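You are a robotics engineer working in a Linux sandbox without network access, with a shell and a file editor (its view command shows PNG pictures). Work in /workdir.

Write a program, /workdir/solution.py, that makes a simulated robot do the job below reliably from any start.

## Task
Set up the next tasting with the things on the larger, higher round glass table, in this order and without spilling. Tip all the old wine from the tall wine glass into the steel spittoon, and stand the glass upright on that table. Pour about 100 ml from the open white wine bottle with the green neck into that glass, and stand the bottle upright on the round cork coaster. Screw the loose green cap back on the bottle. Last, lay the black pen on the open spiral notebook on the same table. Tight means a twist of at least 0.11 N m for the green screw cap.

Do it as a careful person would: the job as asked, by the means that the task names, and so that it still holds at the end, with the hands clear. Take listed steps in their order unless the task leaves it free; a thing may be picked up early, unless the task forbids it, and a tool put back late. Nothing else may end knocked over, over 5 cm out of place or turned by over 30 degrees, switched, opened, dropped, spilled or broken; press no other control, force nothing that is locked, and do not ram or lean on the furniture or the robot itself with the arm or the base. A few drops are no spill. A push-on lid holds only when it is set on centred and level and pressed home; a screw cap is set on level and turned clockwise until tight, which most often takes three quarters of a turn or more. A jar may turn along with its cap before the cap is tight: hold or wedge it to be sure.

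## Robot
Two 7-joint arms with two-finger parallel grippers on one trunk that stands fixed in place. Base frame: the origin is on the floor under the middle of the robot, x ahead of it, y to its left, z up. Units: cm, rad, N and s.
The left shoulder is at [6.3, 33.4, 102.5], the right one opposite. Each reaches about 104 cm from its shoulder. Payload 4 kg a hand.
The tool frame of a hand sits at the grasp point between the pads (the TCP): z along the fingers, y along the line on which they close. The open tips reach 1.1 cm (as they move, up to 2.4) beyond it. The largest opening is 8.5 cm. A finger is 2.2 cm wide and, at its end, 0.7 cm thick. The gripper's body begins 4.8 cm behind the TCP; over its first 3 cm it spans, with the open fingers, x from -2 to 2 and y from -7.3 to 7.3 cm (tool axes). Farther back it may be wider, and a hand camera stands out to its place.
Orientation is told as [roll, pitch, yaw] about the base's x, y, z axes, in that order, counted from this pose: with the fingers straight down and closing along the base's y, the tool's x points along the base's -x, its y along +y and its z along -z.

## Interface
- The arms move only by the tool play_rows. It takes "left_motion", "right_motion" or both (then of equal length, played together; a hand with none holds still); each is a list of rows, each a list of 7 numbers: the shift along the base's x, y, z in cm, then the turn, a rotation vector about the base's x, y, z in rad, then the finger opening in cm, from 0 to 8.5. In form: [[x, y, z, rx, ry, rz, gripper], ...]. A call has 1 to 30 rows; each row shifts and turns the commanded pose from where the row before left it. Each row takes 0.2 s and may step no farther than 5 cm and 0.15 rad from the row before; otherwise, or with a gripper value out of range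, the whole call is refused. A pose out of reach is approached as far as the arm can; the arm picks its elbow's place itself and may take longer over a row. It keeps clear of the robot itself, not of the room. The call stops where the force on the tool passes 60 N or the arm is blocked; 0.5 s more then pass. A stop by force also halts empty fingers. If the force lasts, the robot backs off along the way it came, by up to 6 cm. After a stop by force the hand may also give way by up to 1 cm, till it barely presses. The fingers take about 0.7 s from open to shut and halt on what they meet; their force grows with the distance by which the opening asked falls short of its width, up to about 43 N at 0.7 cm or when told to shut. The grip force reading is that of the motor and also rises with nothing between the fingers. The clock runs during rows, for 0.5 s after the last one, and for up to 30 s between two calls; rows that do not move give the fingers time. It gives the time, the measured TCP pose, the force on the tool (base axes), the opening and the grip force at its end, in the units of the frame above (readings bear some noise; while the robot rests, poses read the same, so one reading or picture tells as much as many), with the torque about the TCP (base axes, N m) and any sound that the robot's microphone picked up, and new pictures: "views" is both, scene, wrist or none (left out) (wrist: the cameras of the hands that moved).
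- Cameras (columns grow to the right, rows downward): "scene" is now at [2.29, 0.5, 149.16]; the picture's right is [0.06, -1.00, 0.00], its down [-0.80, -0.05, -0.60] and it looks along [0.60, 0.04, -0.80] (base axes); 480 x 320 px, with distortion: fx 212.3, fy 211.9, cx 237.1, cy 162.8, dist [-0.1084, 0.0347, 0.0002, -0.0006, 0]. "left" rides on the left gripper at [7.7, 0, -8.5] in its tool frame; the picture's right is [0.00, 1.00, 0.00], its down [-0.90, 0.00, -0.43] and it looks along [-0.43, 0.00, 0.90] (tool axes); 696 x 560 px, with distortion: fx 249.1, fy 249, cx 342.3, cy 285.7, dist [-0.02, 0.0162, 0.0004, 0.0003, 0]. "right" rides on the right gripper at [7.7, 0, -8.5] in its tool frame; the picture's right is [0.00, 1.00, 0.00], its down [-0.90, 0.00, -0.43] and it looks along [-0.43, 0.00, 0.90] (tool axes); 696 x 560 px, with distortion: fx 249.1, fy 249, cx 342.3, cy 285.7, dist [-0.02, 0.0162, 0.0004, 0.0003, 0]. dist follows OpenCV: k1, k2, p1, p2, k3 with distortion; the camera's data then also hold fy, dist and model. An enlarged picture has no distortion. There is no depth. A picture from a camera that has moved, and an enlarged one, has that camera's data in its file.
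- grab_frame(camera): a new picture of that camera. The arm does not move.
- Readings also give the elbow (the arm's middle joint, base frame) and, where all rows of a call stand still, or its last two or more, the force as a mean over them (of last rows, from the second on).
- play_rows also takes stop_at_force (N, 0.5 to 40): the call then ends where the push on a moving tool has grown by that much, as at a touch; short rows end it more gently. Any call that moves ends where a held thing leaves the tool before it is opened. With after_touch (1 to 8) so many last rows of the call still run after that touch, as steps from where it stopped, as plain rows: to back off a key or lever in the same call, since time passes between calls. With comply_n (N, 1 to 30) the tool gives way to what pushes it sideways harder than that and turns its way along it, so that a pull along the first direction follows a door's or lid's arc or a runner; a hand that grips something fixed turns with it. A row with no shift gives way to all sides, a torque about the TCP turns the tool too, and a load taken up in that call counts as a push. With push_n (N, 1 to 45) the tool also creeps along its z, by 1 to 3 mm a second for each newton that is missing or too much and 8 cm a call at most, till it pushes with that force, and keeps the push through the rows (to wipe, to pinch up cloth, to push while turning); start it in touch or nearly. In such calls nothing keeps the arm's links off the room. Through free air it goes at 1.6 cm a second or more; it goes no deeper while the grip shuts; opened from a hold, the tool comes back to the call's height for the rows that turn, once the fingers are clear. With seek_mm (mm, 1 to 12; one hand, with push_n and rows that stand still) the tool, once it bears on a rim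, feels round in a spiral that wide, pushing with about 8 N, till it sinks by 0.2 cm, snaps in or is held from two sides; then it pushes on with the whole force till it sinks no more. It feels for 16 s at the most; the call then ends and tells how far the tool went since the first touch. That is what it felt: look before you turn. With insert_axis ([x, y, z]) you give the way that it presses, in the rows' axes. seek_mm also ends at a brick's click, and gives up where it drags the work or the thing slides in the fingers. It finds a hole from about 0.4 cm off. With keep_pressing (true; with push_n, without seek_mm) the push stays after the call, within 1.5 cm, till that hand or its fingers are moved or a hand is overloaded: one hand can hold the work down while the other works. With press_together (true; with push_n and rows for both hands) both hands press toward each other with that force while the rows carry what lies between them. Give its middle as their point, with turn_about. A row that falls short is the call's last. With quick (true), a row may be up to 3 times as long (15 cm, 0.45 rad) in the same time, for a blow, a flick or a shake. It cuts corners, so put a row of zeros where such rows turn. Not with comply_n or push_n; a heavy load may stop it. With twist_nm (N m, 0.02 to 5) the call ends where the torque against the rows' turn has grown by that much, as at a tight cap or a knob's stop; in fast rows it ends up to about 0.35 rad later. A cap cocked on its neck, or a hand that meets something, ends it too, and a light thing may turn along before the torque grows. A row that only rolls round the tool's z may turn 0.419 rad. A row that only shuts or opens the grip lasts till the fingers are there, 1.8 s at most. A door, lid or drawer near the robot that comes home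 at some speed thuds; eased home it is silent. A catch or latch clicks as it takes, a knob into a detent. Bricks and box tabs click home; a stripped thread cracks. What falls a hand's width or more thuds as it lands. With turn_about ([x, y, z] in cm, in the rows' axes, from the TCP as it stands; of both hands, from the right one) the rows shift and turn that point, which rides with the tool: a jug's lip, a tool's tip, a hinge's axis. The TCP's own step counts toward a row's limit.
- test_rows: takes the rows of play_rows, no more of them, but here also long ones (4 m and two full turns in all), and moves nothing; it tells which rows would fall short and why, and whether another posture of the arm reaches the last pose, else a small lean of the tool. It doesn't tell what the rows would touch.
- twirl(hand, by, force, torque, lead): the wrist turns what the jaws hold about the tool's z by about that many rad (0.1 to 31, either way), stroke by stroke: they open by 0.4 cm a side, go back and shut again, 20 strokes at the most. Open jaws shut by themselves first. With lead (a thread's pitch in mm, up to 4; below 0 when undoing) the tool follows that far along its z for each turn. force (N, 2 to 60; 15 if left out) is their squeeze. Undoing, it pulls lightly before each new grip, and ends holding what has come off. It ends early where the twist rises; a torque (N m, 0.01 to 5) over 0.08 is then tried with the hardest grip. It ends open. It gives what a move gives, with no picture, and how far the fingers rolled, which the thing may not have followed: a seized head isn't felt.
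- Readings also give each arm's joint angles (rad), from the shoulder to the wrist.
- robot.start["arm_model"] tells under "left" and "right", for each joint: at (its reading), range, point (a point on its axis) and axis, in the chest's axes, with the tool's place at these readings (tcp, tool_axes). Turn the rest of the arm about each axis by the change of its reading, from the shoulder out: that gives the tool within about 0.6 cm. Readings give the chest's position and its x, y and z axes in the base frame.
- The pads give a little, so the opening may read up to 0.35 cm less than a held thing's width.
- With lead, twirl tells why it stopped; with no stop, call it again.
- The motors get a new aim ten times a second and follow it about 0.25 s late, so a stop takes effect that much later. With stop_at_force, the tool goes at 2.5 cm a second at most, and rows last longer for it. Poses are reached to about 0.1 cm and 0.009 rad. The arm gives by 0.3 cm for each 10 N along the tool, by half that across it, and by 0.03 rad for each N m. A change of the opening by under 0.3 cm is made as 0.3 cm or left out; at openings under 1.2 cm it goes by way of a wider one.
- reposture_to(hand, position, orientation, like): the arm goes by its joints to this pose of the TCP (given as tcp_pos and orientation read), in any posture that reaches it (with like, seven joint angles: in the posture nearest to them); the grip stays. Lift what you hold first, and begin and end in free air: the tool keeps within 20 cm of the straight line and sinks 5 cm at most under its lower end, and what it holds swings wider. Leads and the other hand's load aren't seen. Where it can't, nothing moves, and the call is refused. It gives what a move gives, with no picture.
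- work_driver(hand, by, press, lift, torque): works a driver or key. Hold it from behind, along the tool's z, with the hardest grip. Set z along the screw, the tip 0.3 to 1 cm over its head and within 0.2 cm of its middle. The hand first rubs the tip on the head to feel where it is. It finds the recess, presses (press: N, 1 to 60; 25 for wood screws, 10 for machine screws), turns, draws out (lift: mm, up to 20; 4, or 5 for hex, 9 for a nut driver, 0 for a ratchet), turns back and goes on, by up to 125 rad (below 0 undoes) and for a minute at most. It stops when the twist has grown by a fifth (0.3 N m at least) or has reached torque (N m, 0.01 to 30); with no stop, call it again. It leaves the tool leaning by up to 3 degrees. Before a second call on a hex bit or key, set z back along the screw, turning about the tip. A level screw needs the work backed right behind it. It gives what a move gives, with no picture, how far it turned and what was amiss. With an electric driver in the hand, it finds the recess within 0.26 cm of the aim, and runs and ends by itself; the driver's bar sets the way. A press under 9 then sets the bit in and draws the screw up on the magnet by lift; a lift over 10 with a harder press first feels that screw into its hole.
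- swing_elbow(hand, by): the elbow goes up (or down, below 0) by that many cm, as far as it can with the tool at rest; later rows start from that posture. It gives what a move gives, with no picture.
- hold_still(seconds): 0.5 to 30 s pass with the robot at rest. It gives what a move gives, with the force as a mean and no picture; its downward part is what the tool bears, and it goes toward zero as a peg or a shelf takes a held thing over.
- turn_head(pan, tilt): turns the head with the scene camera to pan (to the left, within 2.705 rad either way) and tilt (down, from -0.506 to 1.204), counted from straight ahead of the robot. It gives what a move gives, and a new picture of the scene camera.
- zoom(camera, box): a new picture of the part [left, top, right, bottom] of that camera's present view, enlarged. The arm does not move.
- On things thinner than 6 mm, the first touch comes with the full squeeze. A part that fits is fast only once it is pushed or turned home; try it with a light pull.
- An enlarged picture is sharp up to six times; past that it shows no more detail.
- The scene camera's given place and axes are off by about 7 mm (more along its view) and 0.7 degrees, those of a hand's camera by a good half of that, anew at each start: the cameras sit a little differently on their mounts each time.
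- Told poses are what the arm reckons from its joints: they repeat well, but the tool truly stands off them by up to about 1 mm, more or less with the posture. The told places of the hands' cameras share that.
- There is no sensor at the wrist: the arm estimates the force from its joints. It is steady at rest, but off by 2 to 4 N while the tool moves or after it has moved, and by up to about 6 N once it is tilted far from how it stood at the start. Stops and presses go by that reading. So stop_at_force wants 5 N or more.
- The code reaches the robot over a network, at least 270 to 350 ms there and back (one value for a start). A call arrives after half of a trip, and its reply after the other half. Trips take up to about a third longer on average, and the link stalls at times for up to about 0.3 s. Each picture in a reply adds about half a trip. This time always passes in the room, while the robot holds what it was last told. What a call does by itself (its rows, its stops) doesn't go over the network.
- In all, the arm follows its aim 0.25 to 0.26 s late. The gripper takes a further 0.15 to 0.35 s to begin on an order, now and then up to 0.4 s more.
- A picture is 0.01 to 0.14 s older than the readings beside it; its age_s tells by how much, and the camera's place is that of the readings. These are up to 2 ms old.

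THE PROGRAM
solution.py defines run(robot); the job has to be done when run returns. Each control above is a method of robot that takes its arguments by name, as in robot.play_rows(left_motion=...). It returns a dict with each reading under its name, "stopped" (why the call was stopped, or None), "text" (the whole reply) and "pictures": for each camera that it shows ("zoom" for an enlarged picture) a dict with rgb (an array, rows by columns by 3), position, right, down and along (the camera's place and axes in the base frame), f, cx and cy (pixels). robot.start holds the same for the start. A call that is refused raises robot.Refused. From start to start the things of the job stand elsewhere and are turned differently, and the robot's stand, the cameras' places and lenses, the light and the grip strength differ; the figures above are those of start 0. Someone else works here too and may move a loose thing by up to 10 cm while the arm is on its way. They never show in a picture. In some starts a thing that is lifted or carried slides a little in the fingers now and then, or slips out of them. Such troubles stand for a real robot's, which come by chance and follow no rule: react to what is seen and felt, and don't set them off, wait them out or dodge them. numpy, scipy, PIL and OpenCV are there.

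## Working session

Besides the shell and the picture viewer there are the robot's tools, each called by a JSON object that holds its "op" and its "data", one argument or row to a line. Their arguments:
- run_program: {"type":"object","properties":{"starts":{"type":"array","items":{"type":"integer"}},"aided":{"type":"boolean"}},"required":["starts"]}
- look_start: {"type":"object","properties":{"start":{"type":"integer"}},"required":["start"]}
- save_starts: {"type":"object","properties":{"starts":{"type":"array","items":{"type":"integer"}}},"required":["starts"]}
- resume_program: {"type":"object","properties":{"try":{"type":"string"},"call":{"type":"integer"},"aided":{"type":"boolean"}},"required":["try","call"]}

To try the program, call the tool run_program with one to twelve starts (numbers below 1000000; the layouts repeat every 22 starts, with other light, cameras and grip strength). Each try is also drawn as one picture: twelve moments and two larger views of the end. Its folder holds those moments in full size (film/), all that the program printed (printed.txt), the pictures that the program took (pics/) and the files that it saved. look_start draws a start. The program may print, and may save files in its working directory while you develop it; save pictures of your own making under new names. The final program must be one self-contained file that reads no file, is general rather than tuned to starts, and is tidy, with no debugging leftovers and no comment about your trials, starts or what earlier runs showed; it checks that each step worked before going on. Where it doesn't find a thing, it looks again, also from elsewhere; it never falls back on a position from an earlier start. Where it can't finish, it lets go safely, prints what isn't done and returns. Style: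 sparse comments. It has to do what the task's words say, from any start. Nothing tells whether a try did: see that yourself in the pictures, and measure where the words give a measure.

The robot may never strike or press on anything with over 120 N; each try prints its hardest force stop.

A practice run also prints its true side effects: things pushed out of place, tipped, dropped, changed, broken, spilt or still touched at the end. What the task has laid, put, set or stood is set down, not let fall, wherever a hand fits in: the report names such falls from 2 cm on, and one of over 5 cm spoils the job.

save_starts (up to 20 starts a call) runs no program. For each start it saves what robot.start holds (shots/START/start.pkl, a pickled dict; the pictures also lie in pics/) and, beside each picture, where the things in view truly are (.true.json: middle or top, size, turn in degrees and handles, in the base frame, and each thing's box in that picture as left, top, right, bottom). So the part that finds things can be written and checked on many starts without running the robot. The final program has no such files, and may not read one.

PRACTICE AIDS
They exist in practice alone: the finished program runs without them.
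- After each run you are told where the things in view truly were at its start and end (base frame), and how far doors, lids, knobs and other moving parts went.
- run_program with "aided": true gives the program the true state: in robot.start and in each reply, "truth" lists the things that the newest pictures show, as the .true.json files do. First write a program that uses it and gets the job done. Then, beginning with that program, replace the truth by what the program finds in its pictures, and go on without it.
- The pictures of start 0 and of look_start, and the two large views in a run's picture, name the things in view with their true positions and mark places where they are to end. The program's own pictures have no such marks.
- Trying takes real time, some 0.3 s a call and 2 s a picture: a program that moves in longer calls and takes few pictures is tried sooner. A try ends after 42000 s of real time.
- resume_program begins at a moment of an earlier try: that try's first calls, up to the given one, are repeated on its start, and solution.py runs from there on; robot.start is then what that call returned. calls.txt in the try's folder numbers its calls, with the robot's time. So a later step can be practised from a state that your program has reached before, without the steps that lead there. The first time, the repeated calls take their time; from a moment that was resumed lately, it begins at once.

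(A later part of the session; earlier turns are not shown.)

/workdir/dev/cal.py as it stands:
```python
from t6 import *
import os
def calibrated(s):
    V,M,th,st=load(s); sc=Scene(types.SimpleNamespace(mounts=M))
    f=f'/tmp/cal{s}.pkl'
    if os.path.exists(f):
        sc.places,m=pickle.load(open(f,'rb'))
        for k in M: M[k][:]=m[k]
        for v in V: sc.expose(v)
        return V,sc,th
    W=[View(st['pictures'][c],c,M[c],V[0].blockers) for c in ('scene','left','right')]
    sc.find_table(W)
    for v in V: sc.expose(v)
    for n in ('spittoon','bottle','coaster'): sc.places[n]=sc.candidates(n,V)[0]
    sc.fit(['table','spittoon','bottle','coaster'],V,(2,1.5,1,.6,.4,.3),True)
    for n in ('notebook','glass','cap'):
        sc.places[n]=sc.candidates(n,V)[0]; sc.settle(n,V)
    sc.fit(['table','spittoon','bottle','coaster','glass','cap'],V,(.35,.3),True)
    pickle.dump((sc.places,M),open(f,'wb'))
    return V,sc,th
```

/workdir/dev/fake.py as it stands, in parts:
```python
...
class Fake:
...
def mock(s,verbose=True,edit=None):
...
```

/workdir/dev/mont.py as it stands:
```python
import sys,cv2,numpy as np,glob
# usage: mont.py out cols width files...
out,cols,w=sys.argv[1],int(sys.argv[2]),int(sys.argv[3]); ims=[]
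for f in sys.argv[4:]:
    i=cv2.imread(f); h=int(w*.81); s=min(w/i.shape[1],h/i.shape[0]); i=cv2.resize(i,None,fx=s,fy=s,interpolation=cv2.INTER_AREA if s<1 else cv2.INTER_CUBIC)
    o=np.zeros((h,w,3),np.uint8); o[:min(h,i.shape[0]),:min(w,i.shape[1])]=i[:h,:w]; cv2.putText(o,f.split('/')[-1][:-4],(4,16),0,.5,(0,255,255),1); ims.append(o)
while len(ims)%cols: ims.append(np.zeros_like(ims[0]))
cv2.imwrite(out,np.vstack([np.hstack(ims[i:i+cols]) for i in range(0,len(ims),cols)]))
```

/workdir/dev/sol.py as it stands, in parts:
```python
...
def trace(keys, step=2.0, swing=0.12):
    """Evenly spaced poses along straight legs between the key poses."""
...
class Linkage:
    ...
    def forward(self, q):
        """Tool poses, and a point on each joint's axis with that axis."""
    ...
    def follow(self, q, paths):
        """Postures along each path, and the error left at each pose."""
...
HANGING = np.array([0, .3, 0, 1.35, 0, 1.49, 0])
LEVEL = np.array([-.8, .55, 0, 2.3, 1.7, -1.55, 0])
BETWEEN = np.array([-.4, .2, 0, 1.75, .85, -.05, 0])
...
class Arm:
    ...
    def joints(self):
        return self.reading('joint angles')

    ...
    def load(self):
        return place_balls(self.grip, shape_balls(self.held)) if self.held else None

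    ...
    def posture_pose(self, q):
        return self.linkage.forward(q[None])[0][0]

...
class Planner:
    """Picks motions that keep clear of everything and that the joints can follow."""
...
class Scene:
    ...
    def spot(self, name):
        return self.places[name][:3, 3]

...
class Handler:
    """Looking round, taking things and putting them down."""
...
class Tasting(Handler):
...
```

{"op": "run_program", "data": {
  "starts": [44,48]
}}

```text
start 44: the program ran to its end; ended at 242 s after 146 calls; force stops 0; side effects: white wine is still touched; picture: runs/015_start44/film.png
truly, at the start (base frame, cm): wine glass middle [57.0, -22.0, 77.4], turned -90.0 degrees; steel spittoon middle [65.0, -14.0, 76.4], turned -90.0 degrees; high glass table top [65.0, -5.0, 66.0], turned -90.0 degrees; white wine bottle middle [52.7, 7.4, 81.7], turned 166.0 degrees; coaster middle [54.8, -5.5, 66.3], turned -167.0 degrees; open spiral notebook middle [82.9, 3.2, 66.6], turned -63.0 degrees
truly, at the end (base frame, cm): wine glass middle [46.4, -14.5, 77.4], turned -85.0 degrees; steel spittoon middle [65.0, -14.0, 76.4], turned -90.0 degrees; white wine bottle middle [57.4, -2.8, 85.9], turned -163.0 degrees; coaster middle [54.8, -5.5, 66.3], turned -167.0 degrees; black ballpoint pen middle [74.8, -19.7, 66.6], turned 1.0 degrees; open spiral notebook middle [82.9, 3.2, 66.6], turned -63.0 degrees; green screw cap middle [64.0, 6.5, 66.9], turned -90.0 degrees; open spiral notebook cover middle [75.9, 17.3, 66.2], turned to 0.0 degrees (shut 180.0, open 0.0); stained paper napkin middle [62.3, 23.7, 57.3], its own corners [[54.7, 21.5, 58.0], [64.6, 16.1, 57.3], [69.9, 26.0, 57.6], [59.9, 31.3, 57.2]], 100% lying open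; high glass table middle [65.0, -5.0, 33.0], turned -90.0 degrees; blue printed paper napkin middle [51.9, 32.2, 57.4], its own corners [[44.1, 30.7, 57.5], [53.8, 24.6, 57.2], [59.7, 33.7, 57.7], [50.1, 39.9, 57.8]], 100% lying open
truly, parts that move: open spiral notebook cover turns from 180 (shut) to 0 (open) degrees: 0 at the start, 0 to 0 on the way, 0 at the end
done survey 26.5
done empty_glass 101.8
done stand_glass 138.5
tilt 61.0 t 173.1 v 0.0 rate 0.0
tilt 64.0 t 175.3 v 0.0 rate 0.0
tilt 67.0 t 176.9 v 302.9 rate 189.3
settled 0.0
trouble pour 185.9 play_rows was refused: row 1 steps farther than a row can; nothing moved
tilt 61.0 t 201.2 v 0.0 rate 0.0
tilt 64.0 t 202.7 v 0.0 rate 0.0
tilt 67.0 t 204.2 v 304.3 rate 202.9
settled 0.0
trouble pour 213.4 play_rows was refused: row 1 steps farther than a row can; nothing moved
tilt 61.0 t 229.2 v 0.0 rate 0.0
tilt 64.0 t 230.7 v 0.0 rate 0.0
tilt 67.0 t 232.4 v 301.5 rate 177.3
settled 0.0
trouble pour 241.3 play_rows was refused: row 1 steps farther than a row can; nothing moved

start 48: the program ran to its end; ended at 156 s after 71 calls; force stops 0; side effects: none; picture: runs/015_start48/film.png
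truly, at the start (base frame, cm): wine glass middle [45.8, -4.8, 77.4], turned 157.0 degrees; steel spittoon middle [60.0, 1.0, 76.4], turned -90.0 degrees; high glass table top [60.0, 10.0, 66.0], turned -90.0 degrees; white wine bottle middle [50.0, 24.8, 81.7], turned -156.0 degrees; coaster middle [45.0, 10.3, 66.3], turned -127.0 degrees; black ballpoint pen middle [59.0, -9.6, 66.6], turned -44.0 degrees; open spiral notebook middle [79.4, 17.0, 66.6], turned 95.0 degrees
truly, at the end (base frame, cm): wine glass middle [42.7, -1.9, 77.4], turned 168.0 degrees; steel spittoon middle [60.0, 1.0, 76.4], turned -90.0 degrees; high glass table top [60.0, 10.0, 66.0], turned -90.0 degrees; white wine bottle middle [50.0, 24.8, 81.7], turned -156.0 degrees; coaster middle [45.0, 10.3, 66.3], turned -127.0 degrees; black ballpoint pen middle [59.0, -9.6, 66.6], turned -44.0 degrees; open spiral notebook middle [79.4, 17.0, 66.6], turned 95.0 degrees; green screw cap middle [59.0, 21.5, 66.9], turned -90.0 degrees; stained paper napkin middle [57.3, 38.7, 57.3], its own corners [[49.7, 36.5, 58.0], [59.6, 31.1, 57.3], [64.9, 41.1, 57.6], [55.0, 46.3, 57.2]], 100% lying open; blue printed paper napkin middle [46.9, 47.2, 57.4], its own corners [[39.1, 45.7, 57.5], [48.8, 39.6, 57.2], [54.7, 48.7, 57.7], [45.1, 54.9, 57.8]], 100% lying open; blue screw cap middle [48.6, 57.3, 58.0], turned -90.0 degrees; mineral water bottle middle [54.1, 62.2, 71.6], turned -92.0 degrees; water goblet middle [66.9, 63.0, 64.2], turned -90.0 degrees; high glass table middle [60.0, 10.0, 33.0], turned -90.0 degrees; open spiral notebook cover middle [80.7, 1.3, 66.2], turned to 0.0 degrees (shut 180.0, open 0.0)
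truly, parts that move: open spiral notebook cover turns from 180 (shut) to 0 (open) degrees: 0 at the start, 0 to 0 on the way, 0 at the end
done survey 26.8
done empty_glass 105.8
done stand_glass 141.1
trouble pour 149.4 the bottle is not where it was
trouble pour 152.4 the bottle is not where it was
trouble pour 155.8 the bottle is not where it was
```

```bash
cd /workdir; cut -c1-60 runs/015_start44/log.txt | awk '{print $1,$2,$4,$6,$8,$11}' | paste - - - | column -t; awk '{c[$2]+=$4; w[$2]+=$6; n[$2]++} END{for(k in n) print k,n[k],c[k],w[k]}' runs/015_start44/log.txt
```

```text
zoom 60 5.8 302.7
grab_frame 8 0 50.7
reposture_to 14 0.3 288.2
hold_still 4 0 136.2
test_rows 10 8.1 115.1
play_rows 47 19.7 1373.8bash: column: command not found
```

```bash
cd /workdir; awk '{printf "%s %s w%s t%s r%s | ", $1,substr($2,1,5),$6,$8,$11; if(NR%5==0) print ""}' runs/015_start44/log.txt; echo; awk '{c[$2]+=$4; w[$2]+=$6; n[$2]++} END{for(k in n) print k,n[k],c[k],w[k]}' runs/015_start48/log.txt; ls -l --time-style=full-iso runs/015_start4*/ | awk '{print $7,$9}'
```

```text
1 zoom w1.1 t0.0 r'box': | 2 zoom w1.8 t0.0 r'box': | 3 zoom w1.5 t0.0 r'box': | 4 repos w5.5 t7.8 r0 | 5 repos w6.0 t14.1 r0 | 
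6 repos w5.5 t20.3 r0 | 7 repos w5.1 t26.5 r0 | 8 zoom w1.3 t26.5 r'box': | 9 zoom w1.7 t26.5 r'box': | 10 zoom w1.5 t26.5 r'box': | 
11 zoom w4.7 t26.5 r'box': | 12 zoom w2.0 t26.5 r'box': | 13 zoom w1.3 t26.5 r'box': | 14 repos w3.2 t38.3 r0 | 15 repos w2.9 t41.5 r0 | 
16 repos w2.4 t44.8 r0 | 17 repos w3.1 t47.9 r0 | 18 repos w2.6 t51.1 r0 | 19 play_ w1.6 t52.7 r1 | 20 test_ w0.4 t52.7 r | 
21 play_ w2.5 t56.5 r12 | 22 zoom w1.9 t56.5 r'box': | 23 play_ w2.5 t59.6 r9 | 24 play_ w2.2 t61.5 r1 | 25 play_ w2.7 t63.1 r4 | 
26 zoom w1.4 t63.1 r'box': | 27 zoom w1.7 t63.1 r'box': | 28 grab_ w2.1 t63.1 r | 29 test_ w2.3 t63.1 r | 30 play_ w21.1 t72.4 r27 | 
31 zoom w7.6 t72.4 r'box': | 32 zoom w11.2 t72.4 r'box': | 33 zoom w12.3 t72.4 r'box': | 34 play_ w18.1 t78.5 r18 | 35 play_ w137.6 t85.3 r30 | 
36 play_ w42.6 t88.2 r10 | 37 hold_ w56.3 t92.0 r | 38 play_ w84.4 t97.6 r24 | 39 play_ w64.5 t101.8 r17 | 40 repos w66.5 t106.2 r0 | 
41 repos w46.0 t109.4 r0 | 42 repos w45.6 t112.6 r0 | 43 repos w46.8 t115.9 r0 | 44 repos w47.0 t119.1 r0 | 45 zoom w5.5 t119.1 r'box': | 
46 zoom w8.2 t119.1 r'box': | 47 zoom w7.9 t119.1 r'box': | 48 test_ w36.8 t119.1 r | 49 play_ w72.4 t129.2 r26 | 50 play_ w70.8 t134.7 r30 | 
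51 play_ w21.5 t136.3 r1 | 52 play_ w27.3 t138.5 r7 | 53 zoom w4.2 t138.5 r'box': | 54 zoom w6.9 t138.5 r'box': | 55 zoom w7.4 t138.5 r'box': | 
56 zoom w7.3 t138.5 r'box': | 57 zoom w6.6 t138.5 r'box': | 58 grab_ w7.0 t138.5 r | 59 play_ w18.5 t142.8 r1 | 60 test_ w5.5 t142.8 r | 
61 play_ w39.6 t146.4 r12 | 62 zoom w5.0 t146.4 r'box': | 63 play_ w36.0 t149.8 r10 | 64 play_ w22.8 t151.7 r1 | 65 play_ w18.7 t153.3 r4 | 
66 zoom w4.2 t153.3 r'box': | 67 grab_ w7.5 t153.3 r | 68 grab_ w6.7 t153.3 r | 69 test_ w11.8 t153.3 r | 70 play_ w48.5 t159.7 r16 | 
71 zoom w6.0 t159.7 r'box': | 72 zoom w6.7 t159.7 r'box': | 73 test_ w14.3 t159.7 r | 74 play_ w26.6 t164.0 r7 | 75 play_ w35.9 t166.8 r10 | 
76 zoom w5.3 t166.8 r'box': | 77 zoom w6.6 t166.8 r'box': | 78 zoom w6.9 t166.8 r'box': | 79 zoom w6.8 t166.8 r'box': | 80 play_ w32.2 t171.5 r9 | 
81 zoom w5.0 t171.5 r'box': | 82 play_ w15.1 t173.1 r1 | 83 zoom w5.3 t173.1 r'box': | 84 play_ w25.0 t175.3 r1 | 85 zoom w5.1 t175.3 r'box': | 
86 play_ w15.9 t176.9 r1 | 87 zoom w4.9 t176.9 r'box': | 88 play_ w20.0 t178.8 r2 | 89 hold_ w29.6 t181.1 r | 90 zoom w5.1 t181.1 r'box': | 
91 play_ w50.8 t185.9 r16 | 92 zoom w4.9 t185.9 r'box': | 93 grab_ w7.3 t185.9 r | 94 grab_ w7.1 t185.9 r | 95 test_ w14.1 t185.9 r | 
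96 play_ w14.2 t189.3 r1 | 97 zoom w5.3 t189.3 r'box': | 98 zoom w7.1 t189.3 r'box': | 99 test_ w10.7 t189.3 r | 100 play_ w13.7 t192.0 r1 | 
101 play_ w37.0 t195.0 r10 | 102 zoom w4.6 t195.0 r'box': | 103 zoom w6.1 t195.0 r'box': | 104 zoom w6.5 t195.0 r'box': | 105 zoom w5.8 t195.0 r'box': | 
106 play_ w28.3 t199.7 r9 | 107 zoom w3.9 t199.7 r'box': | 108 play_ w12.4 t201.2 r1 | 109 zoom w4.2 t201.2 r'box': | 110 play_ w12.7 t202.7 r1 | 
111 zoom w4.2 t202.7 r'box': | 112 play_ w12.2 t204.2 r1 | 113 zoom w4.0 t204.2 r'box': | 114 play_ w14.3 t206.0 r2 | 115 hold_ w23.6 t208.3 r | 
116 zoom w4.6 t208.3 r'box': | 117 play_ w44.4 t213.4 r16 | 118 zoom w3.9 t213.4 r'box': | 119 grab_ w6.6 t213.4 r | 120 grab_ w6.4 t213.4 r | 
121 test_ w11.4 t213.4 r | 122 play_ w10.8 t216.8 r1 | 123 zoom w4.3 t216.8 r'box': | 124 zoom w5.9 t216.8 r'box': | 125 test_ w7.8 t216.8 r | 
126 play_ w12.3 t219.4 r1 | 127 play_ w41.9 t223.0 r10 | 128 zoom w4.6 t223.0 r'box': | 129 zoom w6.5 t223.0 r'box': | 130 zoom w7.1 t223.0 r'box': | 
131 zoom w6.3 t223.0 r'box': | 132 play_ w33.2 t227.7 r9 | 133 zoom w4.8 t227.7 r'box': | 134 play_ w13.9 t229.2 r1 | 135 zoom w4.5 t229.2 r'box': | 
136 play_ w15.2 t230.7 r1 | 137 zoom w4.7 t230.7 r'box': | 138 play_ w16.1 t232.4 r1 | 139 zoom w4.7 t232.4 r'box': | 140 play_ w16.6 t234.2 r2 | 
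141 hold_ w26.7 t236.5 r | 142 zoom w4.3 t236.5 r'box': | 143 play_ w47.2 t241.3 r16 | 
zoom 25 6.8 98.8
grab_frame 6 0 37.3
reposture_to 14 0.5 280.4
hold_still 1 0 58.8
test_rows 6 3.8 45.9
play_rows 19 1.6 691
 
 
00:00:00.000000000 calls.txt
16:16:24.542299018 film
00:00:00.000000000 film.png
16:13:59.226292889 log.txt
16:13:05.779759905 pics
16:13:59.226292889 printed.txt
15:35:36.905423176 solution.py
 
 
 
00:00:00.000000000 calls.txt
15:56:48.382249409 film
00:00:00.000000000 film.png
15:56:01.564255239 log.txt
15:55:38.190246449 pics
15:56:01.570247435 printed.txt
15:35:34.716819640 solution.py
```

```bash
cd /workdir; ls runs/015_start44/pics/*.png | tail -42 | xargs -n1 basename | tr '\n' ' '; ls runs/015_start48/pics/*.png | tail -12 | xargs -n1 basename | tr '\n' ' '; sed -n '74,91p' runs/015_start44/log.txt | cut -c1-230
```

```text
087_zoom.png 088_left.png 090_right.png 093_zoom.png 094_zoom.png 099_zoom.png 100_zoom.png 101_zoom.png 102_zoom.png 104_zoom.png 107_zoom.png 109_zoom.png 111_zoom.png 114_zoom.png 118_zoom.png 119_left.png 120_right.png 123_zoom.png 124_zoom.png 128_zoom.png 129_zoom.png 131_zoom.png 132_zoom.png 134_zoom.png 136_zoom.png 138_zoom.png 140_zoom.png 144_zoom.png 147_zoom.png 148_left.png 149_right.png 152_zoom.png 153_zoom.png 158_zoom.png 159_zoom.png 160_zoom.png 161_zoom.png 163_zoom.png 165_zoom.png 167_zoom.png 170_zoom.png 173_zoom.png 074_zoom.png 075_zoom.png 076_zoom.png 077_zoom.png 078_zoom.png 079_right.png 084_zoom.png 085_left.png 086_right.png 089_zoom.png 090_left.png 091_right.png 74 play_rows cpu 0.0 wall 26.6 t 164.0 left rows 7 p [57.25,-2.48,82.42] o [1.26,1.57,-2.62] f [-2.8,-2.8,-11.4] m [-0.22,-0.02,0.47] g 7.17 q [-0.04,1.52,-0.63,2.09,0.58,-1.54,0.75] {}
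75 play_rows cpu 0.0 wall 35.9 t 166.8 left rows 10 p [57.21,-2.56,82.52] o [-1.57,0.97,0.84] f [-1.5,-3.8,-13.5] m [-0.37,-0.16,0.5] g 7.17 q [0.1,1.43,-0.45,2.09,0.5,-1.66,1.16] {}
76 zoom cpu 0.0 wall 5.3 t 166.8  {'camera': 'right', 'box': [103, 0, 530, 343]}
77 zoom cpu 0.0 wall 6.6 t 166.8  {'camera': 'scene', 'box': [243, 176, 351, 248]}
78 zoom cpu 0.1 wall 6.9 t 166.8  {'camera': 'right', 'box': [446, 167, 562, 261]}
79 zoom cpu 0.0 wall 6.8 t 166.8  {'camera': 'scene', 'box': [246, 134, 326, 187]}
80 play_rows cpu 0.1 wall 32.2 t 171.5 left rows 9 p [57.22,-2.18,82.95] o [-1.57,0.56,0.84] f [-1.4,-3.4,-12.5] m [-0.21,-0.04,0.48] g 7.17 q [0.2,1.37,-0.32,2.11,0.45,-1.72,1.43] {}
81 zoom cpu 0.0 wall 5.0 t 171.5  {'camera': 'right', 'box': [266, 15, 622, 302]}
82 play_rows cpu 0.0 wall 15.1 t 173.1 left rows 1 p [57.52,-1.79,83.65] o [-1.57,0.51,0.84] f [-1.2,-1.3,-12.2] m [-0.25,-0.02,0.27] g 7.17 q [0.2,1.34,-0.3,2.12,0.45,-1.72,1.45] {}
83 zoom cpu 0.0 wall 5.3 t 173.1  {'camera': 'right', 'box': [266, 15, 622, 302]}
84 play_rows cpu 0.0 wall 25.0 t 175.3 left rows 1 p [57.77,-1.47,84.3] o [-1.57,0.46,0.83] f [0.1,-2.3,-12.6] m [-0.15,0.05,0.34] g 7.17 q [0.21,1.32,-0.28,2.12,0.44,-1.72,1.48] {}
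85 zoom cpu 0.0 wall 5.1 t 175.3  {'camera': 'right', 'box': [266, 15, 622, 302]}
86 play_rows cpu 0.0 wall 15.9 t 176.9 left rows 1 p [58.05,-1.22,85.08] o [-1.57,0.4,0.84] f [-1.5,-2.9,-12.1] m [-0.26,0.0,0.52] g 7.17 q [0.22,1.29,-0.26,2.13,0.44,-1.72,1.51] {}
87 zoom cpu 0.0 wall 4.9 t 176.9  {'camera': 'right', 'box': [266, 15, 622, 302]}
88 play_rows cpu 0.0 wall 20.0 t 178.8 left rows 2 p [57.38,-1.99,83.26] o [-1.57,0.54,0.84] f [0.0,-2.5,-12.5] m [-0.38,-0.09,0.43] g 7.17 q [0.2,1.35,-0.31,2.11,0.44,-1.72,1.44] {}
89 hold_still cpu 0.0 wall 29.6 t 181.1  {'seconds': 1.5}
90 zoom cpu 0.0 wall 5.1 t 181.1  {'camera': 'right', 'box': [266, 15, 622, 302]}
91 play_rows cpu 6.3 wall 50.8 t 185.9 left rows 16 p [57.24,-2.52,82.53] o [-1.4,1.57,1.01] f [-1.8,-2.5,-13.3] m [-0.26,-0.03,0.53] g 7.17 q [-0.04,1.52,-0.63,2.09,0.57,-1.55,0.76] {}
```

```bash
cd /workdir
python3 dev/mont.py dev/v/a.png 4 350 runs/015_start44/pics/{099_zoom,101_zoom,104_zoom,107_zoom,109_zoom,111_zoom,114_zoom,120_right}.png runs/015_start48/pics/{074_zoom,084_zoom,085_left,089_zoom}.png; sed -n '55,71p' runs/015_start48/log.txt | cut -c1-200
```

```text
55 zoom cpu 0.0 wall 6.9 t 141.1  {'camera': 'right', 'box': [103, 0, 612, 409]}
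56 zoom cpu 0.1 wall 8.6 t 141.1  {'camera': 'scene', 'box': [130, 96, 319, 223]}
57 zoom cpu 0.0 wall 8.1 t 141.1  {'camera': 'left', 'box': [219, 176, 696, 560]}
58 grab_frame cpu 0.0 wall 7.4 t 141.1  {'camera': 'right'}
59 play_rows cpu 0.5 wall 19.9 t 145.8 left rows 1 p [47.18,31.18,106.48] o [-1.37,1.28,0.87] f [2.6,4.2,-1.9] m [0.04,-0.25,-0.81] g 8.51 q [-0.83,0.55,-0.04,2.3,1.7,-1.53,-0.0] {}
60 test_rows cpu 0.2 wall 6.3 t 145.8  {}
61 play_rows cpu 0.0 wall 36.5 t 149.4 left rows 11 p [47.3,33.42,77.9] o [2.64,1.57,-1.76] f [3.5,5.9,-4.4] m [-0.36,-0.25,-0.68] g 8.51 q [-0.76,1.41,-0.0,1.66,2.01,-1.6,-0.06] {}
62 zoom cpu 0.0 wall 5.8 t 149.4  {'camera': 'scene', 'box': [130, 96, 319, 223]}
63 grab_frame cpu 0.0 wall 7.1 t 149.4  {'camera': 'left'}
64 grab_frame cpu 0.0 wall 7.0 t 149.4  {'camera': 'right'}
65 play_rows cpu 0.6 wall 19.0 t 152.4 left rows 1 p [47.31,33.41,77.92] o [2.55,1.57,-1.84] f [3.6,5.6,-4.4] m [-0.37,-0.25,-0.68] g 8.51 q [-0.76,1.41,-0.0,1.67,2.01,-1.6,-0.06] {}
66 test_rows cpu 0.1 wall 3.9 t 152.4  {}
67 zoom cpu 0.0 wall 4.2 t 152.4  {'camera': 'scene', 'box': [130, 96, 319, 223]}
68 grab_frame cpu 0.0 wall 6.2 t 152.4  {'camera': 'left'}
69 grab_frame cpu 0.0 wall 7.7 t 152.4  {'camera': 'right'}
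70 play_rows cpu 0.4 wall 17.0 t 155.8 left rows 1 p [47.31,33.41,77.92] o [2.56,1.57,-1.83] f [3.6,5.5,-4.3] m [-0.35,-0.25,-0.66] g 8.51 q [-0.76,1.41,-0.0,1.67,2.01,-1.6,-0.06] {}
71 test_rows cpu 0.1 wall 5.9 t 155.8  {}
```

View /workdir/dev/v/a.png

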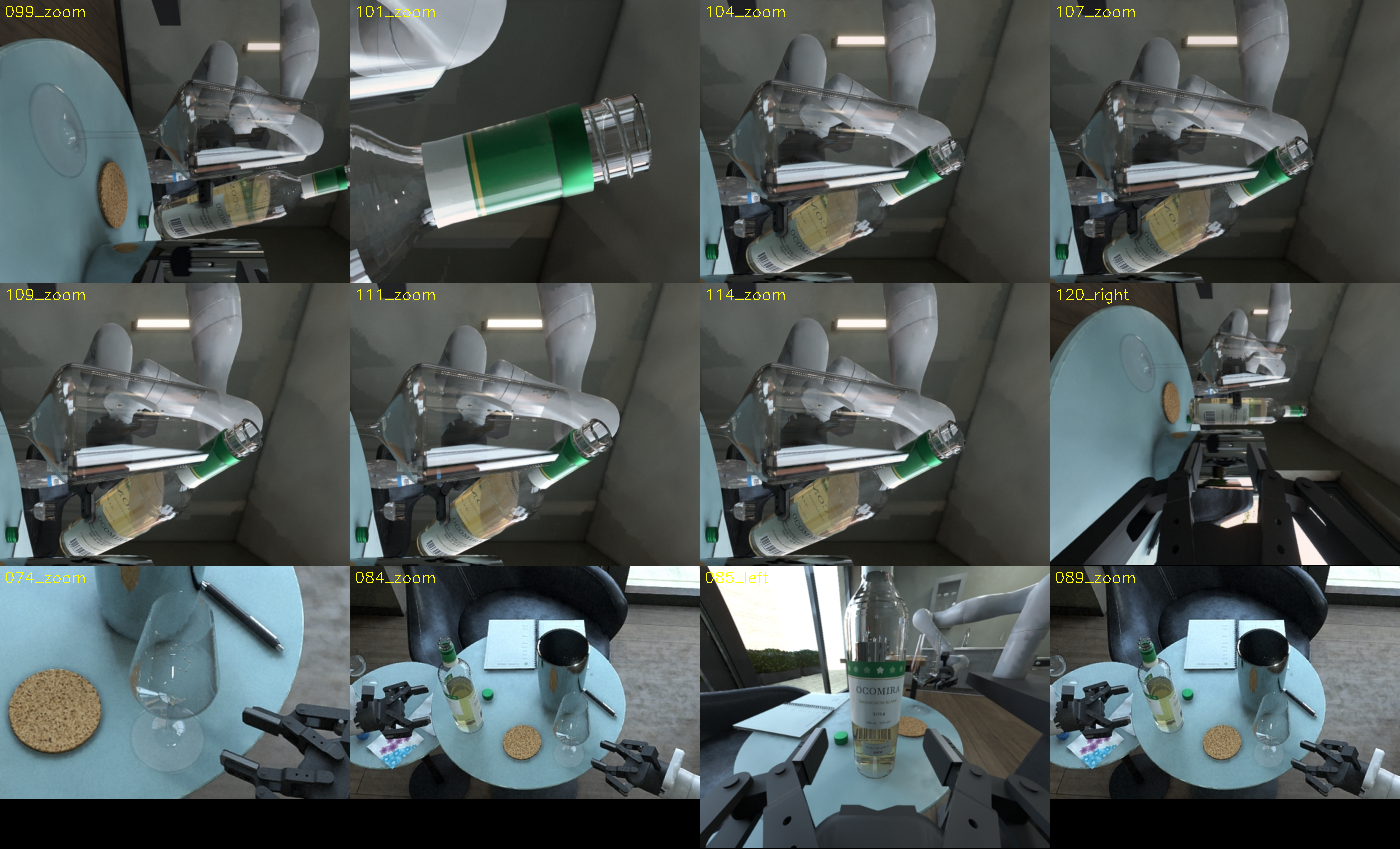

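```bash
cd /workdir; ls runs/007_start0/pics/*.png | wc -l; ls runs/007_start0/pics/*.png | xargs -n1 basename | tr '\n' ' '; cat runs/007_start0/printed.txt | cut -c1-160 | tail -75
```

```text
25
073_left.png 078_left.png 092_right.png 093_zoom.png 101_right.png 105_right.png 106_zoom.png 123_right.png 136_right.png 137_zoom.png 140_right.png 143_right.png 147_right.png 148_zoom.png 151_right.png 154_right.png 158_right.png 159_zoom.png 162_right.png 165_right.png 169_right.png 170_zoom.png 183_right.png 200_zoom.png 201_zoom.png  right 107.8 [49.05, -20.03, 72.27] [3.08, 1.566, 0.984] q [-0.815, 1.67, -0.361, 1.902, 1.74, -1.124, 0.339] el [34.32, -63.89, 98.5] F [-1.0, -1.0, 2.1] T [-0
 left 112.4 [52.77, 7.39, 77.98] [-2.222, 1.568, -0.215] q [-0.349, 1.485, -0.321, 1.955, 1.361, -1.306, 0.344] el [45.2, 47.9, 106.31] F [-5.5, -1.2, 0.6] T [0
 left 116.2 [52.7, 7.44, 77.99] [-2.215, 1.567, -0.208] q [-0.351, 1.485, -0.319, 1.955, 1.363, -1.306, 0.346] el [45.22, 47.9, 106.2] F [-6.0, 0.2, 0.0] T [0.2
lifted left 120.6 [52.72, 7.41, 81.97] [-0.07, 1.571, 1.939] q [-0.353, 1.384, -0.335, 2.033, 1.332, -1.295, 0.323] el [44.6, 47.79, 110.49] F [-4.6, -1.6, -10.
 left 123.0 [55.46, -6.09, 82.31] [-0.199, 1.566, 2.505] q [0.182, 1.698, -0.897, 2.032, 0.265, -1.892, 1.018] el [47.2, 26.2, 97.61] F [-5.0, -0.4, -9.1] T [0.
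 left 128.6 [57.19, -2.5, 85.21] [-1.566, 0.422, 1.131] q [0.333, 1.381, -0.531, 2.129, -0.003, -1.906, 1.667] el [45.19, 20.11, 110.8] F [-4.1, 0.7, -8.7] T [-
144.7 67.5 67.31 w -0.02 [-4.1, 0.7, -8.1] [0.09, 0.12, 0.25] [-0.05, -0.08, 0.46]
147.7 69.0 68.92 w -0.02 [-5.9, -0.6, -9.8] [0.05, -0.28, 0.66] [-0.06, -0.08, 0.46]
151.1 70.5 70.81 w 0.08 [-5.3, -0.3, -9.8] [-0.09, -0.25, 0.3] [-0.06, -0.09, 0.46]
154.7 70.5 70.58 w 0.08 [-5.9, -0.1, -9.2] [-0.06, -0.2, 0.5] [-0.06, -0.1, 0.46]
158.9 71.0 70.58 w -0.02 [-3.9, -0.5, -11.3] [-0.07, -0.39, 0.34] [-0.07, -0.09, 0.46]
161.9 72.5 72.58 w -0.12 [-3.7, 0.9, -11.2] [-0.22, -0.21, 0.3] [-0.08, -0.09, 0.47]
164.9 74.0 74.01 w -0.02 [-3.7, 0.3, -9.6] [0.01, 0.0, 0.33] [-0.07, -0.09, 0.46]
167.9 75.5 75.39 w -0.02 [-5.3, -0.3, -10.1] [-0.15, -0.19, 0.59] [-0.07, -0.09, 0.47]
170.8 77.0 77.28 w -0.12 [-4.7, -0.1, -9.5] [0.18, -0.13, 0.61] [-0.08, -0.09, 0.47]
173.8 78.5 78.31 w -0.02 [-5.4, 0.6, -8.7] [0.18, 0.01, 0.45] [-0.07, -0.1, 0.47]
176.8 80.0 79.92 w 0.08 [-5.3, 0.5, -10.2] [-0.01, -0.3, 0.52] [-0.06, -0.11, 0.48]
180.6 80.0 79.92 w -0.02 [-5.3, 0.5, -10.2] [0.0, -0.3, 0.53] [-0.07, -0.09, 0.48]
183.6 81.5 81.58 w -0.02 [-5.9, 0.9, -9.9] [0.01, -0.19, 0.43] [-0.08, -0.1, 0.48]
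186.6 83.0 83.12 w -0.02 [-5.0, 1.0, -10.1] [-0.01, -0.13, 0.37] [-0.02, -0.14, 0.41]
189.6 84.5 84.44 w -0.02 [-4.4, 1.9, -9.0] [0.22, 0.08, 0.15] [-0.02, -0.14, 0.43]
192.7 86.0 86.22 w 0.08 [-5.0, 1.1, -9.4] [0.14, -0.15, 0.33] [-0.03, -0.15, 0.39]
197.0 86.0 86.22 w 0.18 [-5.0, 1.7, -9.9] [0.1, -0.24, 0.33] [-0.04, -0.14, 0.38]
200.5 86.0 85.42 w 0.18 [-4.5, 0.5, -10.1] [-0.08, -0.17, 0.39] [-0.04, -0.14, 0.38]
204.2 86.5 86.79 w 0.48 [-2.8, 0.6, -8.0] [0.25, 0.08, 0.2] [-0.01, -0.16, 0.38]
208.3 86.5 86.79 w 0.48 [-4.7, 0.7, -9.3] [-0.11, 0.06, 0.36] [-0.02, -0.15, 0.39]
211.8 87.0 86.79 w 0.58 [-4.3, 1.1, -9.3] [-0.18, 0.06, 0.31] [-0.03, -0.15, 0.39]
215.4 87.0 86.79 w 0.68 [-4.3, 1.1, -9.2] [-0.17, 0.06, 0.3] [-0.03, -0.15, 0.39]
219.7 87.0 87.19 w 0.68 [-4.5, 1.4, -8.3] [0.15, -0.18, 0.38] [-0.03, -0.14, 0.4]
223.4 87.5 87.19 w 0.88 [-4.2, 1.4, -9.2] [0.07, -0.32, 0.27] [-0.02, -0.15, 0.37]
227.0 87.5 87.88 w 0.98 [-4.3, 0.4, -9.0] [-0.07, -0.3, 0.51] [-0.02, -0.15, 0.39]
final 1.0933333333333333
 left 254.9 [55.52, -5.99, 82.28] [-1.199, 1.557, 1.511] q [0.183, 1.702, -0.901, 2.028, 0.264, -1.899, 1.031] el [47.19, 26.11, 97.5] F [-3.4, 0.0, -9.7] T [-0
final 1.2533333333333334
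STOP play_rows stopped in row 5 (right hand): the force on the tool changed by as much as was asked; the commanded pose now lies on the row's line, as far along
 right 276.3 [49.04, -20.03, 71.53] [3.084, 1.567, 0.986] q [-0.813, 1.686, -0.358, 1.887, 1.742, -1.124, 0.34] el [34.3, -63.78, 97.8] F [-0.8, -1.5, 2.4] T [0
```

```bash
cd /workdir; python3 dev/mont.py dev/v/a.png 3 460 runs/007_start0/pics/{106_zoom,137_zoom,148_zoom,159_zoom,170_zoom,200_zoom}.png; sed -n '/def run/,$p' runs/007_start0/solution.py | head -90
```

```text
def run(robot):
    b=B(robot); b.grip['right']=0; b.grip['left']=8.5
    s0=pickle.load(open('/workdir/shots/0/start.pkl','rb')); robot.start=s0; b.scene=s0['pictures']['scene']
    R=side(50)
    b.go('right',[50,-8,103],R,turn=.1); b.go('right',[46,-18,100],side(60)); b.go('right',[49,-20,72.3],step=2); b.show('right')
    Bo=np.array([52.7,7.4,78.]); RL=side(-65)
    b.go('left',Bo-RL[:,2]*12,RL); b.call('grab_frame',camera='left'); b.go('left',Bo,RL,step=1.5); b.show('left')
    b.setgrip('left',0); b.call('hold_still',seconds=1); b.show('left'); b.call('grab_frame',camera='left')
    b.go('left',Bo+[0,0,4],step=1); b.call('hold_still',seconds=1); b.show('left','lifted')
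    RL=side(-25); u=RL[:,2]; t=np.cross(u,[0,0,1]); G=np.array([49,-20,66.8+22.9])
    def pose(ang):
        Rt=Rot.from_rotvec(u*np.radians(ang)).as_matrix()
        off=Rt@(np.array([0,0,19.4])+t*1.35)
        L=G-t*np.interp(ang,[0,55],[14,1.0])+[0,0,np.interp(ang,[0,55,80],[12,2.6,1.6])]
        return L-off,Rt@RL
    b.go('left',*pose(0),step=2); b.show('left')
    path(b,'left',[pose(a) for a in np.linspace(0,66,25)[1:]]); b.show('left')
    def weigh(n=1):
        F=[]
        for _ in range(n):
            o=b.call('hold_still',seconds=1); F.append(o['right_contact_force'][2])
        return np.mean(F)
    f0=weigh(6); b.call('grab_frame',camera='right'); zoomat(b,'scene',G,9)
    ang=66; w=0
    for i in range(60):
        if w<.05: ang+=1.5
        elif w-wl<.08: ang+=.5
        wl=w
        o=path(b,'left',[pose(ang)]); w=f0-weigh()
        pl,Rl=b.pose('left')
        print(b.last['time_s'],ang,round(np.degrees(np.arccos(Rl[2,0])),2),'w %.2f'%w,b.last['left_contact_force'],b.last['left_torque'],b.last['right_torque'])
        if w>.05:
            b.call('grab_frame',camera='right')
            if i%3==0: zoomat(b,'scene',G,9)
        if w>.95: break
    path(b,'left',[pose(ang-3),pose(ang-6),pose(ang-9)])
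    print('final',f0-weigh(10)); b.call('grab_frame',camera='right')
    path(b,'left',[pose(a) for a in np.linspace(ang-9,0,25)[1:]]); b.show('left')
    print('final',f0-weigh(10))
    b.go('right',[49,-20,70.5],step=.3,stop_at_force=6); b.show('right')
    b.setgrip('right',8.5); R=side(60); b.go('right',np.array([49,-20,71.5])-R[:,2]*13)
    zoomat(b,'right',[49,-20,78],5); zoomat(b,'right',[49,-20,74],10)
```

View /workdir/dev/v/a.png

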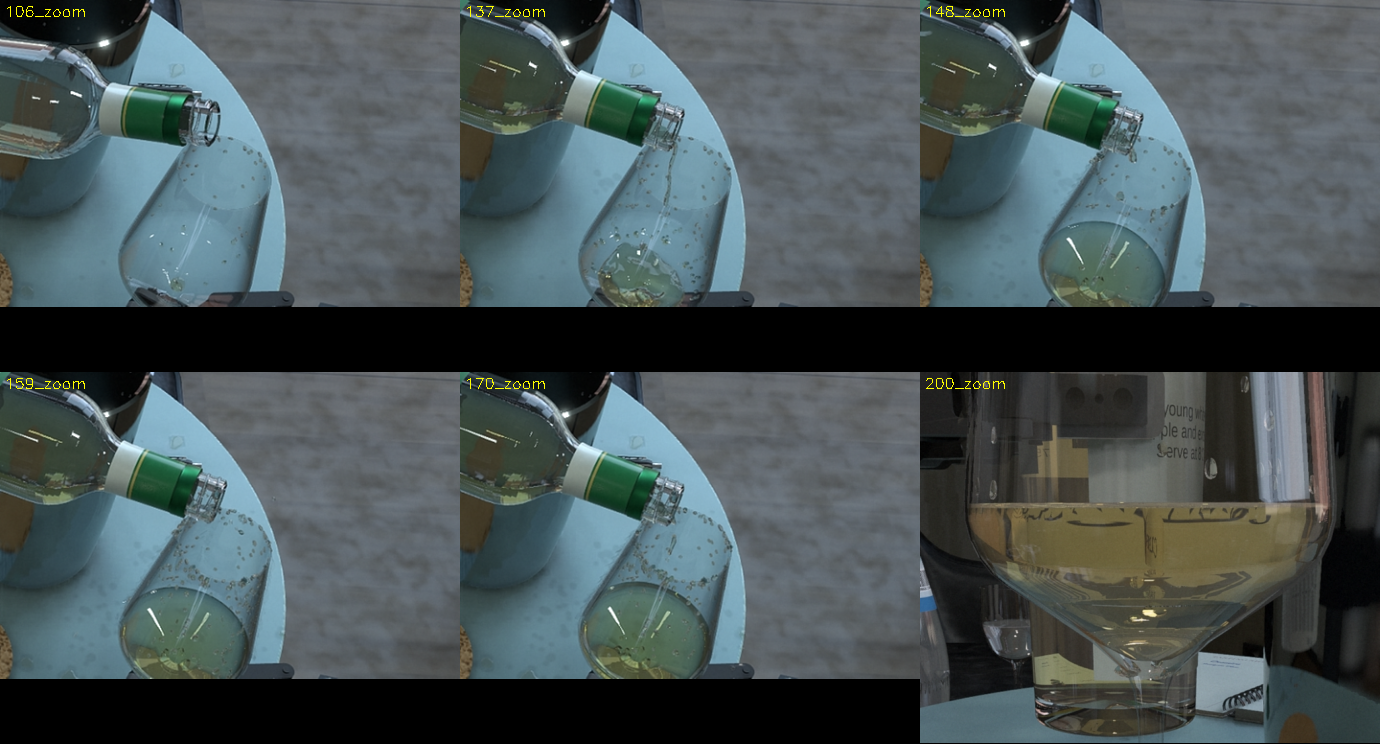

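```bash
cd /workdir/dev; cat > t8.py <<'E'
from fake import *
st=load(22)[3]; print(st['arm_model']['left']['range'])
rd=Planner.ready; pk=Planner.park
def ready(s,arm,p):
    if p is LEVEL: rd(s,arm,p)
def park(s,arm,p):
    if len(s.scene.places)>5 and 'bottle' in s.scene.places and s.scene.spot('bottle')[2]>66.3: return
    pk(s,arm,p)
Planner.ready=ready; Planner.park=park
Handler.seek=lambda s,n:[]
tk=Handler.take
def take(s,arm,name,*a,**k):
    tk(s,arm,name,*a,**k)
    if name in('cap','pen'): print('   ',name,arm.name,arm.joints.round(2))
Handler.take=take
for s in [22,26,27,28,30,31,33,35,36,38]: mock(s)
E
OMP_NUM_THREADS=1 python3 t8.py | cut -c1-220
```

```text
[[-3.05433, 3.05433], [-2.19911, 2.19911], [-3.05433, 3.05433], [0.03491, 2.53073], [-3.05433, 3.05433], [-2.04204, 2.04204], [-3.05433, 3.05433]]
    cap left [ 0.38  1.13 -0.11  1.06  0.12  0.96 -0.5 ]
    pen right [-0.27  1.49 -1.03  0.67  0.55  1.2  -1.69]
22 10s calls 67 t197 [-19.  -9.] glass:0/0s spittoon:33/1s glass:29/1s bottle:0/0s glass:11/0s glass:57/1s bottle:1/0s cap:22/0s bottle:151/1s pen:75/1s notebook:28/2s
    cap left [ 0.54  1.02  0.59  1.52  2.44 -0.83 -2.83]
    pen left [ 1.01  1.28  0.58  0.82  2.82 -1.13 -1.48]
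26 9s calls 67 t195 [-17. -12.] glass:0/0s spittoon:33/1s glass:39/1s bottle:0/0s glass:11/0s glass:63/1s bottle:0/0s cap:22/1s bottle:176/1s pen:66/1s notebook:6/1s
    cap left [ 0.43  0.92  0.01  1.57 -0.01  0.64 -0.42]
    pen right [-0.38  1.27 -0.82  1.3   0.37  0.77 -1.79]
27 7s calls 67 t192 [-17. -12.] glass:0/0s spittoon:33/1s glass:59/1s bottle:0/0s glass:11/0s glass:65/1s bottle:0/0s cap:22/0s bottle:151/1s pen:64/0s notebook:6/1s
    cap left [ 0.51  1.12  0.19  1.06 -0.21  0.97 -0.3 ]
    pen right [-0.22  1.07 -0.13  1.75  1.15 -0.5   2.78]
28 10s calls 63 t187 [-17. -12.] glass:0/0s spittoon:33/1s glass:26/1s bottle:0/0s glass:13/0s glass:60/1s bottle:0/0s cap:22/1s bottle:151/1s pen:77/0s 
    FAIL lay_pen: no clear way to the notebook
    cap left [ 1.1   1.19  1.13  1.76  1.91 -1.09 -3.  ]
    pen right [ 0.13  1.27  0.16  0.84  2.72 -1.51 -0.42]
30 8s calls 70 t202 [-21.  -4.] glass:0/0s spittoon:33/1s glass:44/1s bottle:18/0s glass:11/0s glass:57/1s bottle:2/0s cap:22/1s bottle:176/1s pen:64/0s notebook:4/1s
    cap left [ 0.9   1.02  0.86  1.84  2.08 -0.84 -2.96]
    pen right [ 0.2   0.98  0.12  1.63  1.95 -0.61 -1.02]
31 7s calls 68 t200 [-19.  -9.] glass:0/0s spittoon:33/1s glass:111/1s bottle:0/0s glass:11/0s glass:65/1s bottle:1/0s cap:22/1s bottle:176/1s pen:65/0s notebook:8/1s
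    cap left [ 0.27  1.11 -0.62  1.34  0.72  0.91 -1.41]
    pen right [-0.38  1.03 -0.25  1.54  2.62 -0.66  2.02]
33 8s calls 68 t204 [-17. -12.] glass:0/0s spittoon:33/1s glass:82/1s bottle:15/0s glass:11/0s glass:60/1s bottle:5/1s cap:22/0s bottle:151/1s pen:63/0s notebook:9/1s
    cap left [ 0.75  0.92  0.6   1.83  2.32 -0.66 -2.63]
    pen right [ 0.04  1.24 -0.58  0.99  0.39  1.2  -0.99]
35 9s calls 70 t205 [-19.  -9.] glass:7/0s spittoon:33/1s glass:70/1s bottle:2/0s glass:11/0s glass:65/1s bottle:1/1s cap:22/0s bottle:176/1s pen:70/2s notebook:12/1s
    cap left [ 0.58  1.12  0.49  1.17  2.61 -0.97 -1.95]
    pen right [ 0.01  1.04  0.01  1.85  0.91 -0.61  2.84]
36 9s calls 67 t195 [-13. -16.] glass:0/0s spittoon:33/1s glass:73/1s bottle:0/0s glass:11/0s glass:62/1s bottle:0/0s cap:22/0s bottle:176/1s pen:111/1s notebook:11/3s
    cap left [ 0.46  0.92  0.06  1.57 -0.08  0.65 -0.35]
    pen right [ 0.07  0.88 -0.08  1.77  2.73 -0.35  1.23]
38 8s calls 67 t196 [-19.  -9.] glass:0/0s spittoon:33/1s glass:45/1s bottle:0/0s glass:11/0s glass:62/1s bottle:0/0s cap:22/0s bottle:151/1s pen:70/0s notebook:16/1s
```

```bash
cd /workdir/dev; cat > t9.py <<'E'
from fake import *
st=load(22)[3]; f=Fake(st); job=f.job=Tasting(f)
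for a in (job.left,job.right):
  for seq in ([LEVEL,BETWEEN,HANGING],[HANGING,BETWEEN,LEVEL],[LEVEL,HANGING],[HANGING,LEVEL],[a.joints,HANGING]):
    Q=np.vstack([np.linspace(p,q,20) for p,q in zip(seq,seq[1:])]); P=a.linkage.forward(Q)[0]
    q,e=a.linkage.follow(seq[0],[P])
    print(a.name,len(seq),'end',q[0,-1].round(2),'want',seq[-1].round(2),'err',e.max().round(4),'rows',len(trace(list(P[::5])+[P[-1]],4,.13)),'zmin',P[:,2,3].min().round())
  print(a.posture_pose(LEVEL).round(1),a.posture_pose(HANGING).round(1))
E
OMP_NUM_THREADS=1 python3 t9.py; sed -n '4,7p;14,18p' ../runs/015_start44/log.txt | cut -c1-200
```

```text
left 3 end [-0.37  0.35 -0.55  1.34  0.18  1.5  -0.16] want [0.   0.3  0.   1.35 0.   1.49 0.  ] err 0.0001 rows 27 zmin 104.0
left 3 end [-1.35  0.71 -0.77  2.28  1.78 -1.08 -0.08] want [-0.8   0.55  0.    2.3   1.7  -1.55  0.  ] err 0.0001 rows 27 zmin 104.0
left 2 end [-0.44  0.37 -0.67  1.33  0.23  1.51 -0.21] want [0.   0.3  0.   1.35 0.   1.49 0.  ] err 0.002 rows 24 zmin 99.0
left 2 end [-1.53  0.91 -1.11  2.28  1.88 -0.78 -0.17] want [-0.8   0.55  0.    2.3   1.7  -1.55  0.  ] err 0.0008 rows 24 zmin 99.0
left 2 end [ 0.37  0.32  0.54  1.36 -0.16  1.5   0.15] want [0.   0.3  0.   1.35 0.   1.49 0.  ] err 0.0 rows 28 zmin 109.0
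[[-2.000e-01 -8.000e-01  6.000e-01  4.710e+01]
 [-2.000e-01 -6.000e-01 -8.000e-01  3.120e+01]
 [ 1.000e+00 -3.000e-01 -1.000e-01  1.065e+02]
 [ 0.000e+00  0.000e+00  0.000e+00  1.000e+00]] [[  1.   -0.    0.   49.8]
 [ -0.   -1.    0.   32.8]
 [  0.   -0.   -1.  109.2]
 [  0.    0.    0.    1. ]]
right 3 end [-0.37  0.35 -0.55  1.34  0.18  1.5  -0.16] want [0.   0.3  0.   1.35 0.   1.49 0.  ] err 0.0001 rows 27 zmin 104.0
right 3 end [-1.35  0.71 -0.77  2.28  1.78 -1.08 -0.08] want [-0.8   0.55  0.    2.3   1.7  -1.55  0.  ] err 0.0001 rows 27 zmin 104.0
right 2 end [-0.44  0.37 -0.67  1.33  0.23  1.51 -0.21] want [0.   0.3  0.   1.35 0.   1.49 0.  ] err 0.002 rows 24 zmin 99.0
right 2 end [-1.53  0.91 -1.11  2.28  1.88 -0.78 -0.17] want [-0.8   0.55  0.    2.3   1.7  -1.55  0.  ] err 0.0008 rows 24 zmin 99.0
right 2 end [ 0.54  0.35  0.81  1.37 -0.25  1.52  0.25] want [0.   0.3  0.   1.35 0.   1.49 0.  ] err 0.0 rows 28 zmin 109.0
[[-2.000e-01  8.000e-01  6.000e-01  4.710e+01]
 [ 2.000e-01 -6.000e-01  8.000e-01 -3.120e+01]
 [ 1.000e+00  3.000e-01 -1.000e-01  1.065e+02]
 [ 0.000e+00  0.000e+00  0.000e+00  1.000e+00]] [[  1.   -0.    0.   49.8]
 [ -0.   -1.   -0.  -32.9]
 [  0.    0.   -1.  109.2]
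 [  0.    0.    0.    1. ]]
4 reposture_to cpu 0.0 wall 5.5 t 7.8 left rows 0 p [45.98,12.67,115.5] o [0.01,0.0,2.01] f [-0.3,-1.0,-0.5] m [0.08,0.03,0.11] g 8.53 q [0.5,0.33,0.06,1.1,-0.03,1.71,0.68] {'hand': 'left'}
5 reposture_to cpu 0.0 wall 6.0 t 14.1 left rows 0 p [55.98,15.84,110.98] o [-0.0,-0.0,-2.27] f [0.4,-1.0,0.0] m [0.22,0.07,0.18] g 8.53 q [0.4,0.54,0.14,0.93,-0.08,1.68,-1.15] {'hand': 'left'}
6 reposture_to cpu 0.0 wall 5.5 t 20.3 right rows 0 p [44.85,-20.31,115.77] o [-0.02,0.01,-2.01] f [-0.8,0.4,-0.1] m [-0.05,-0.06,0.28] g 8.53 q [0.36,0.23,0.09,1.24,-0.04,1.68,0.85] {'hand': 'right'}
7 reposture_to cpu 0.0 wall 5.1 t 26.5 right rows 0 p [56.03,-26.18,111.0] o [0.0,-0.0,2.27] f [-0.2,1.4,-1.2] m [-0.29,0.11,0.14] g 8.53 q [0.21,0.47,0.14,1.04,-0.07,1.64,-0.96] {'hand': 'right'}
14 reposture_to cpu 0.3 wall 3.2 t 38.3 right rows 0 p [49.8,-32.91,109.21] o [-0.0,0.0,-3.14] f [0.0,1.6,0.3] m [-0.14,0.22,0.24] g 8.53 q [-0.0,0.3,-0.0,1.35,-0.0,1.49,0.0] {'hand': 'right'}
15 reposture_to cpu 0.0 wall 2.9 t 41.5 right rows 0 p [62.55,-53.01,112.65] o [0.48,0.55,-2.98] f [-0.8,1.8,0.0] m [-0.2,-0.13,-0.05] g 8.53 q [-0.19,0.25,0.02,1.55,0.41,0.72,0.01] {'hand': 'right'}
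16 reposture_to cpu 0.0 wall 2.4 t 44.8 right rows 0 p [67.88,-57.82,121.56] o [1.11,0.68,-2.24] f [-0.7,0.2,1.5] m [0.1,0.4,-0.17] g 8.53 q [-0.45,0.2,-0.06,1.74,0.72,-0.03,0.13] {'hand': 'right'}
17 reposture_to cpu 0.0 wall 3.1 t 47.9 right rows 0 p [64.83,-47.98,107.89] o [1.1,0.71,-1.7] f [0.1,-1.2,0.5] m [0.08,0.07,0.29] g 8.53 q [-0.64,0.38,-0.05,2.02,1.2,-0.78,0.08] {'hand': 'right'}
18 reposture_to cpu 0.0 wall 2.6 t 51.1 right rows 0 p [47.15,-31.17,106.48] o [1.38,1.28,-0.87] f [0.9,-0.4,1.0] m [-0.22,0.35,0.45] g 8.53 q [-0.82,0.55,-0.02,2.3,1.7,-1.54,0.0] {'hand': 'right'}
```

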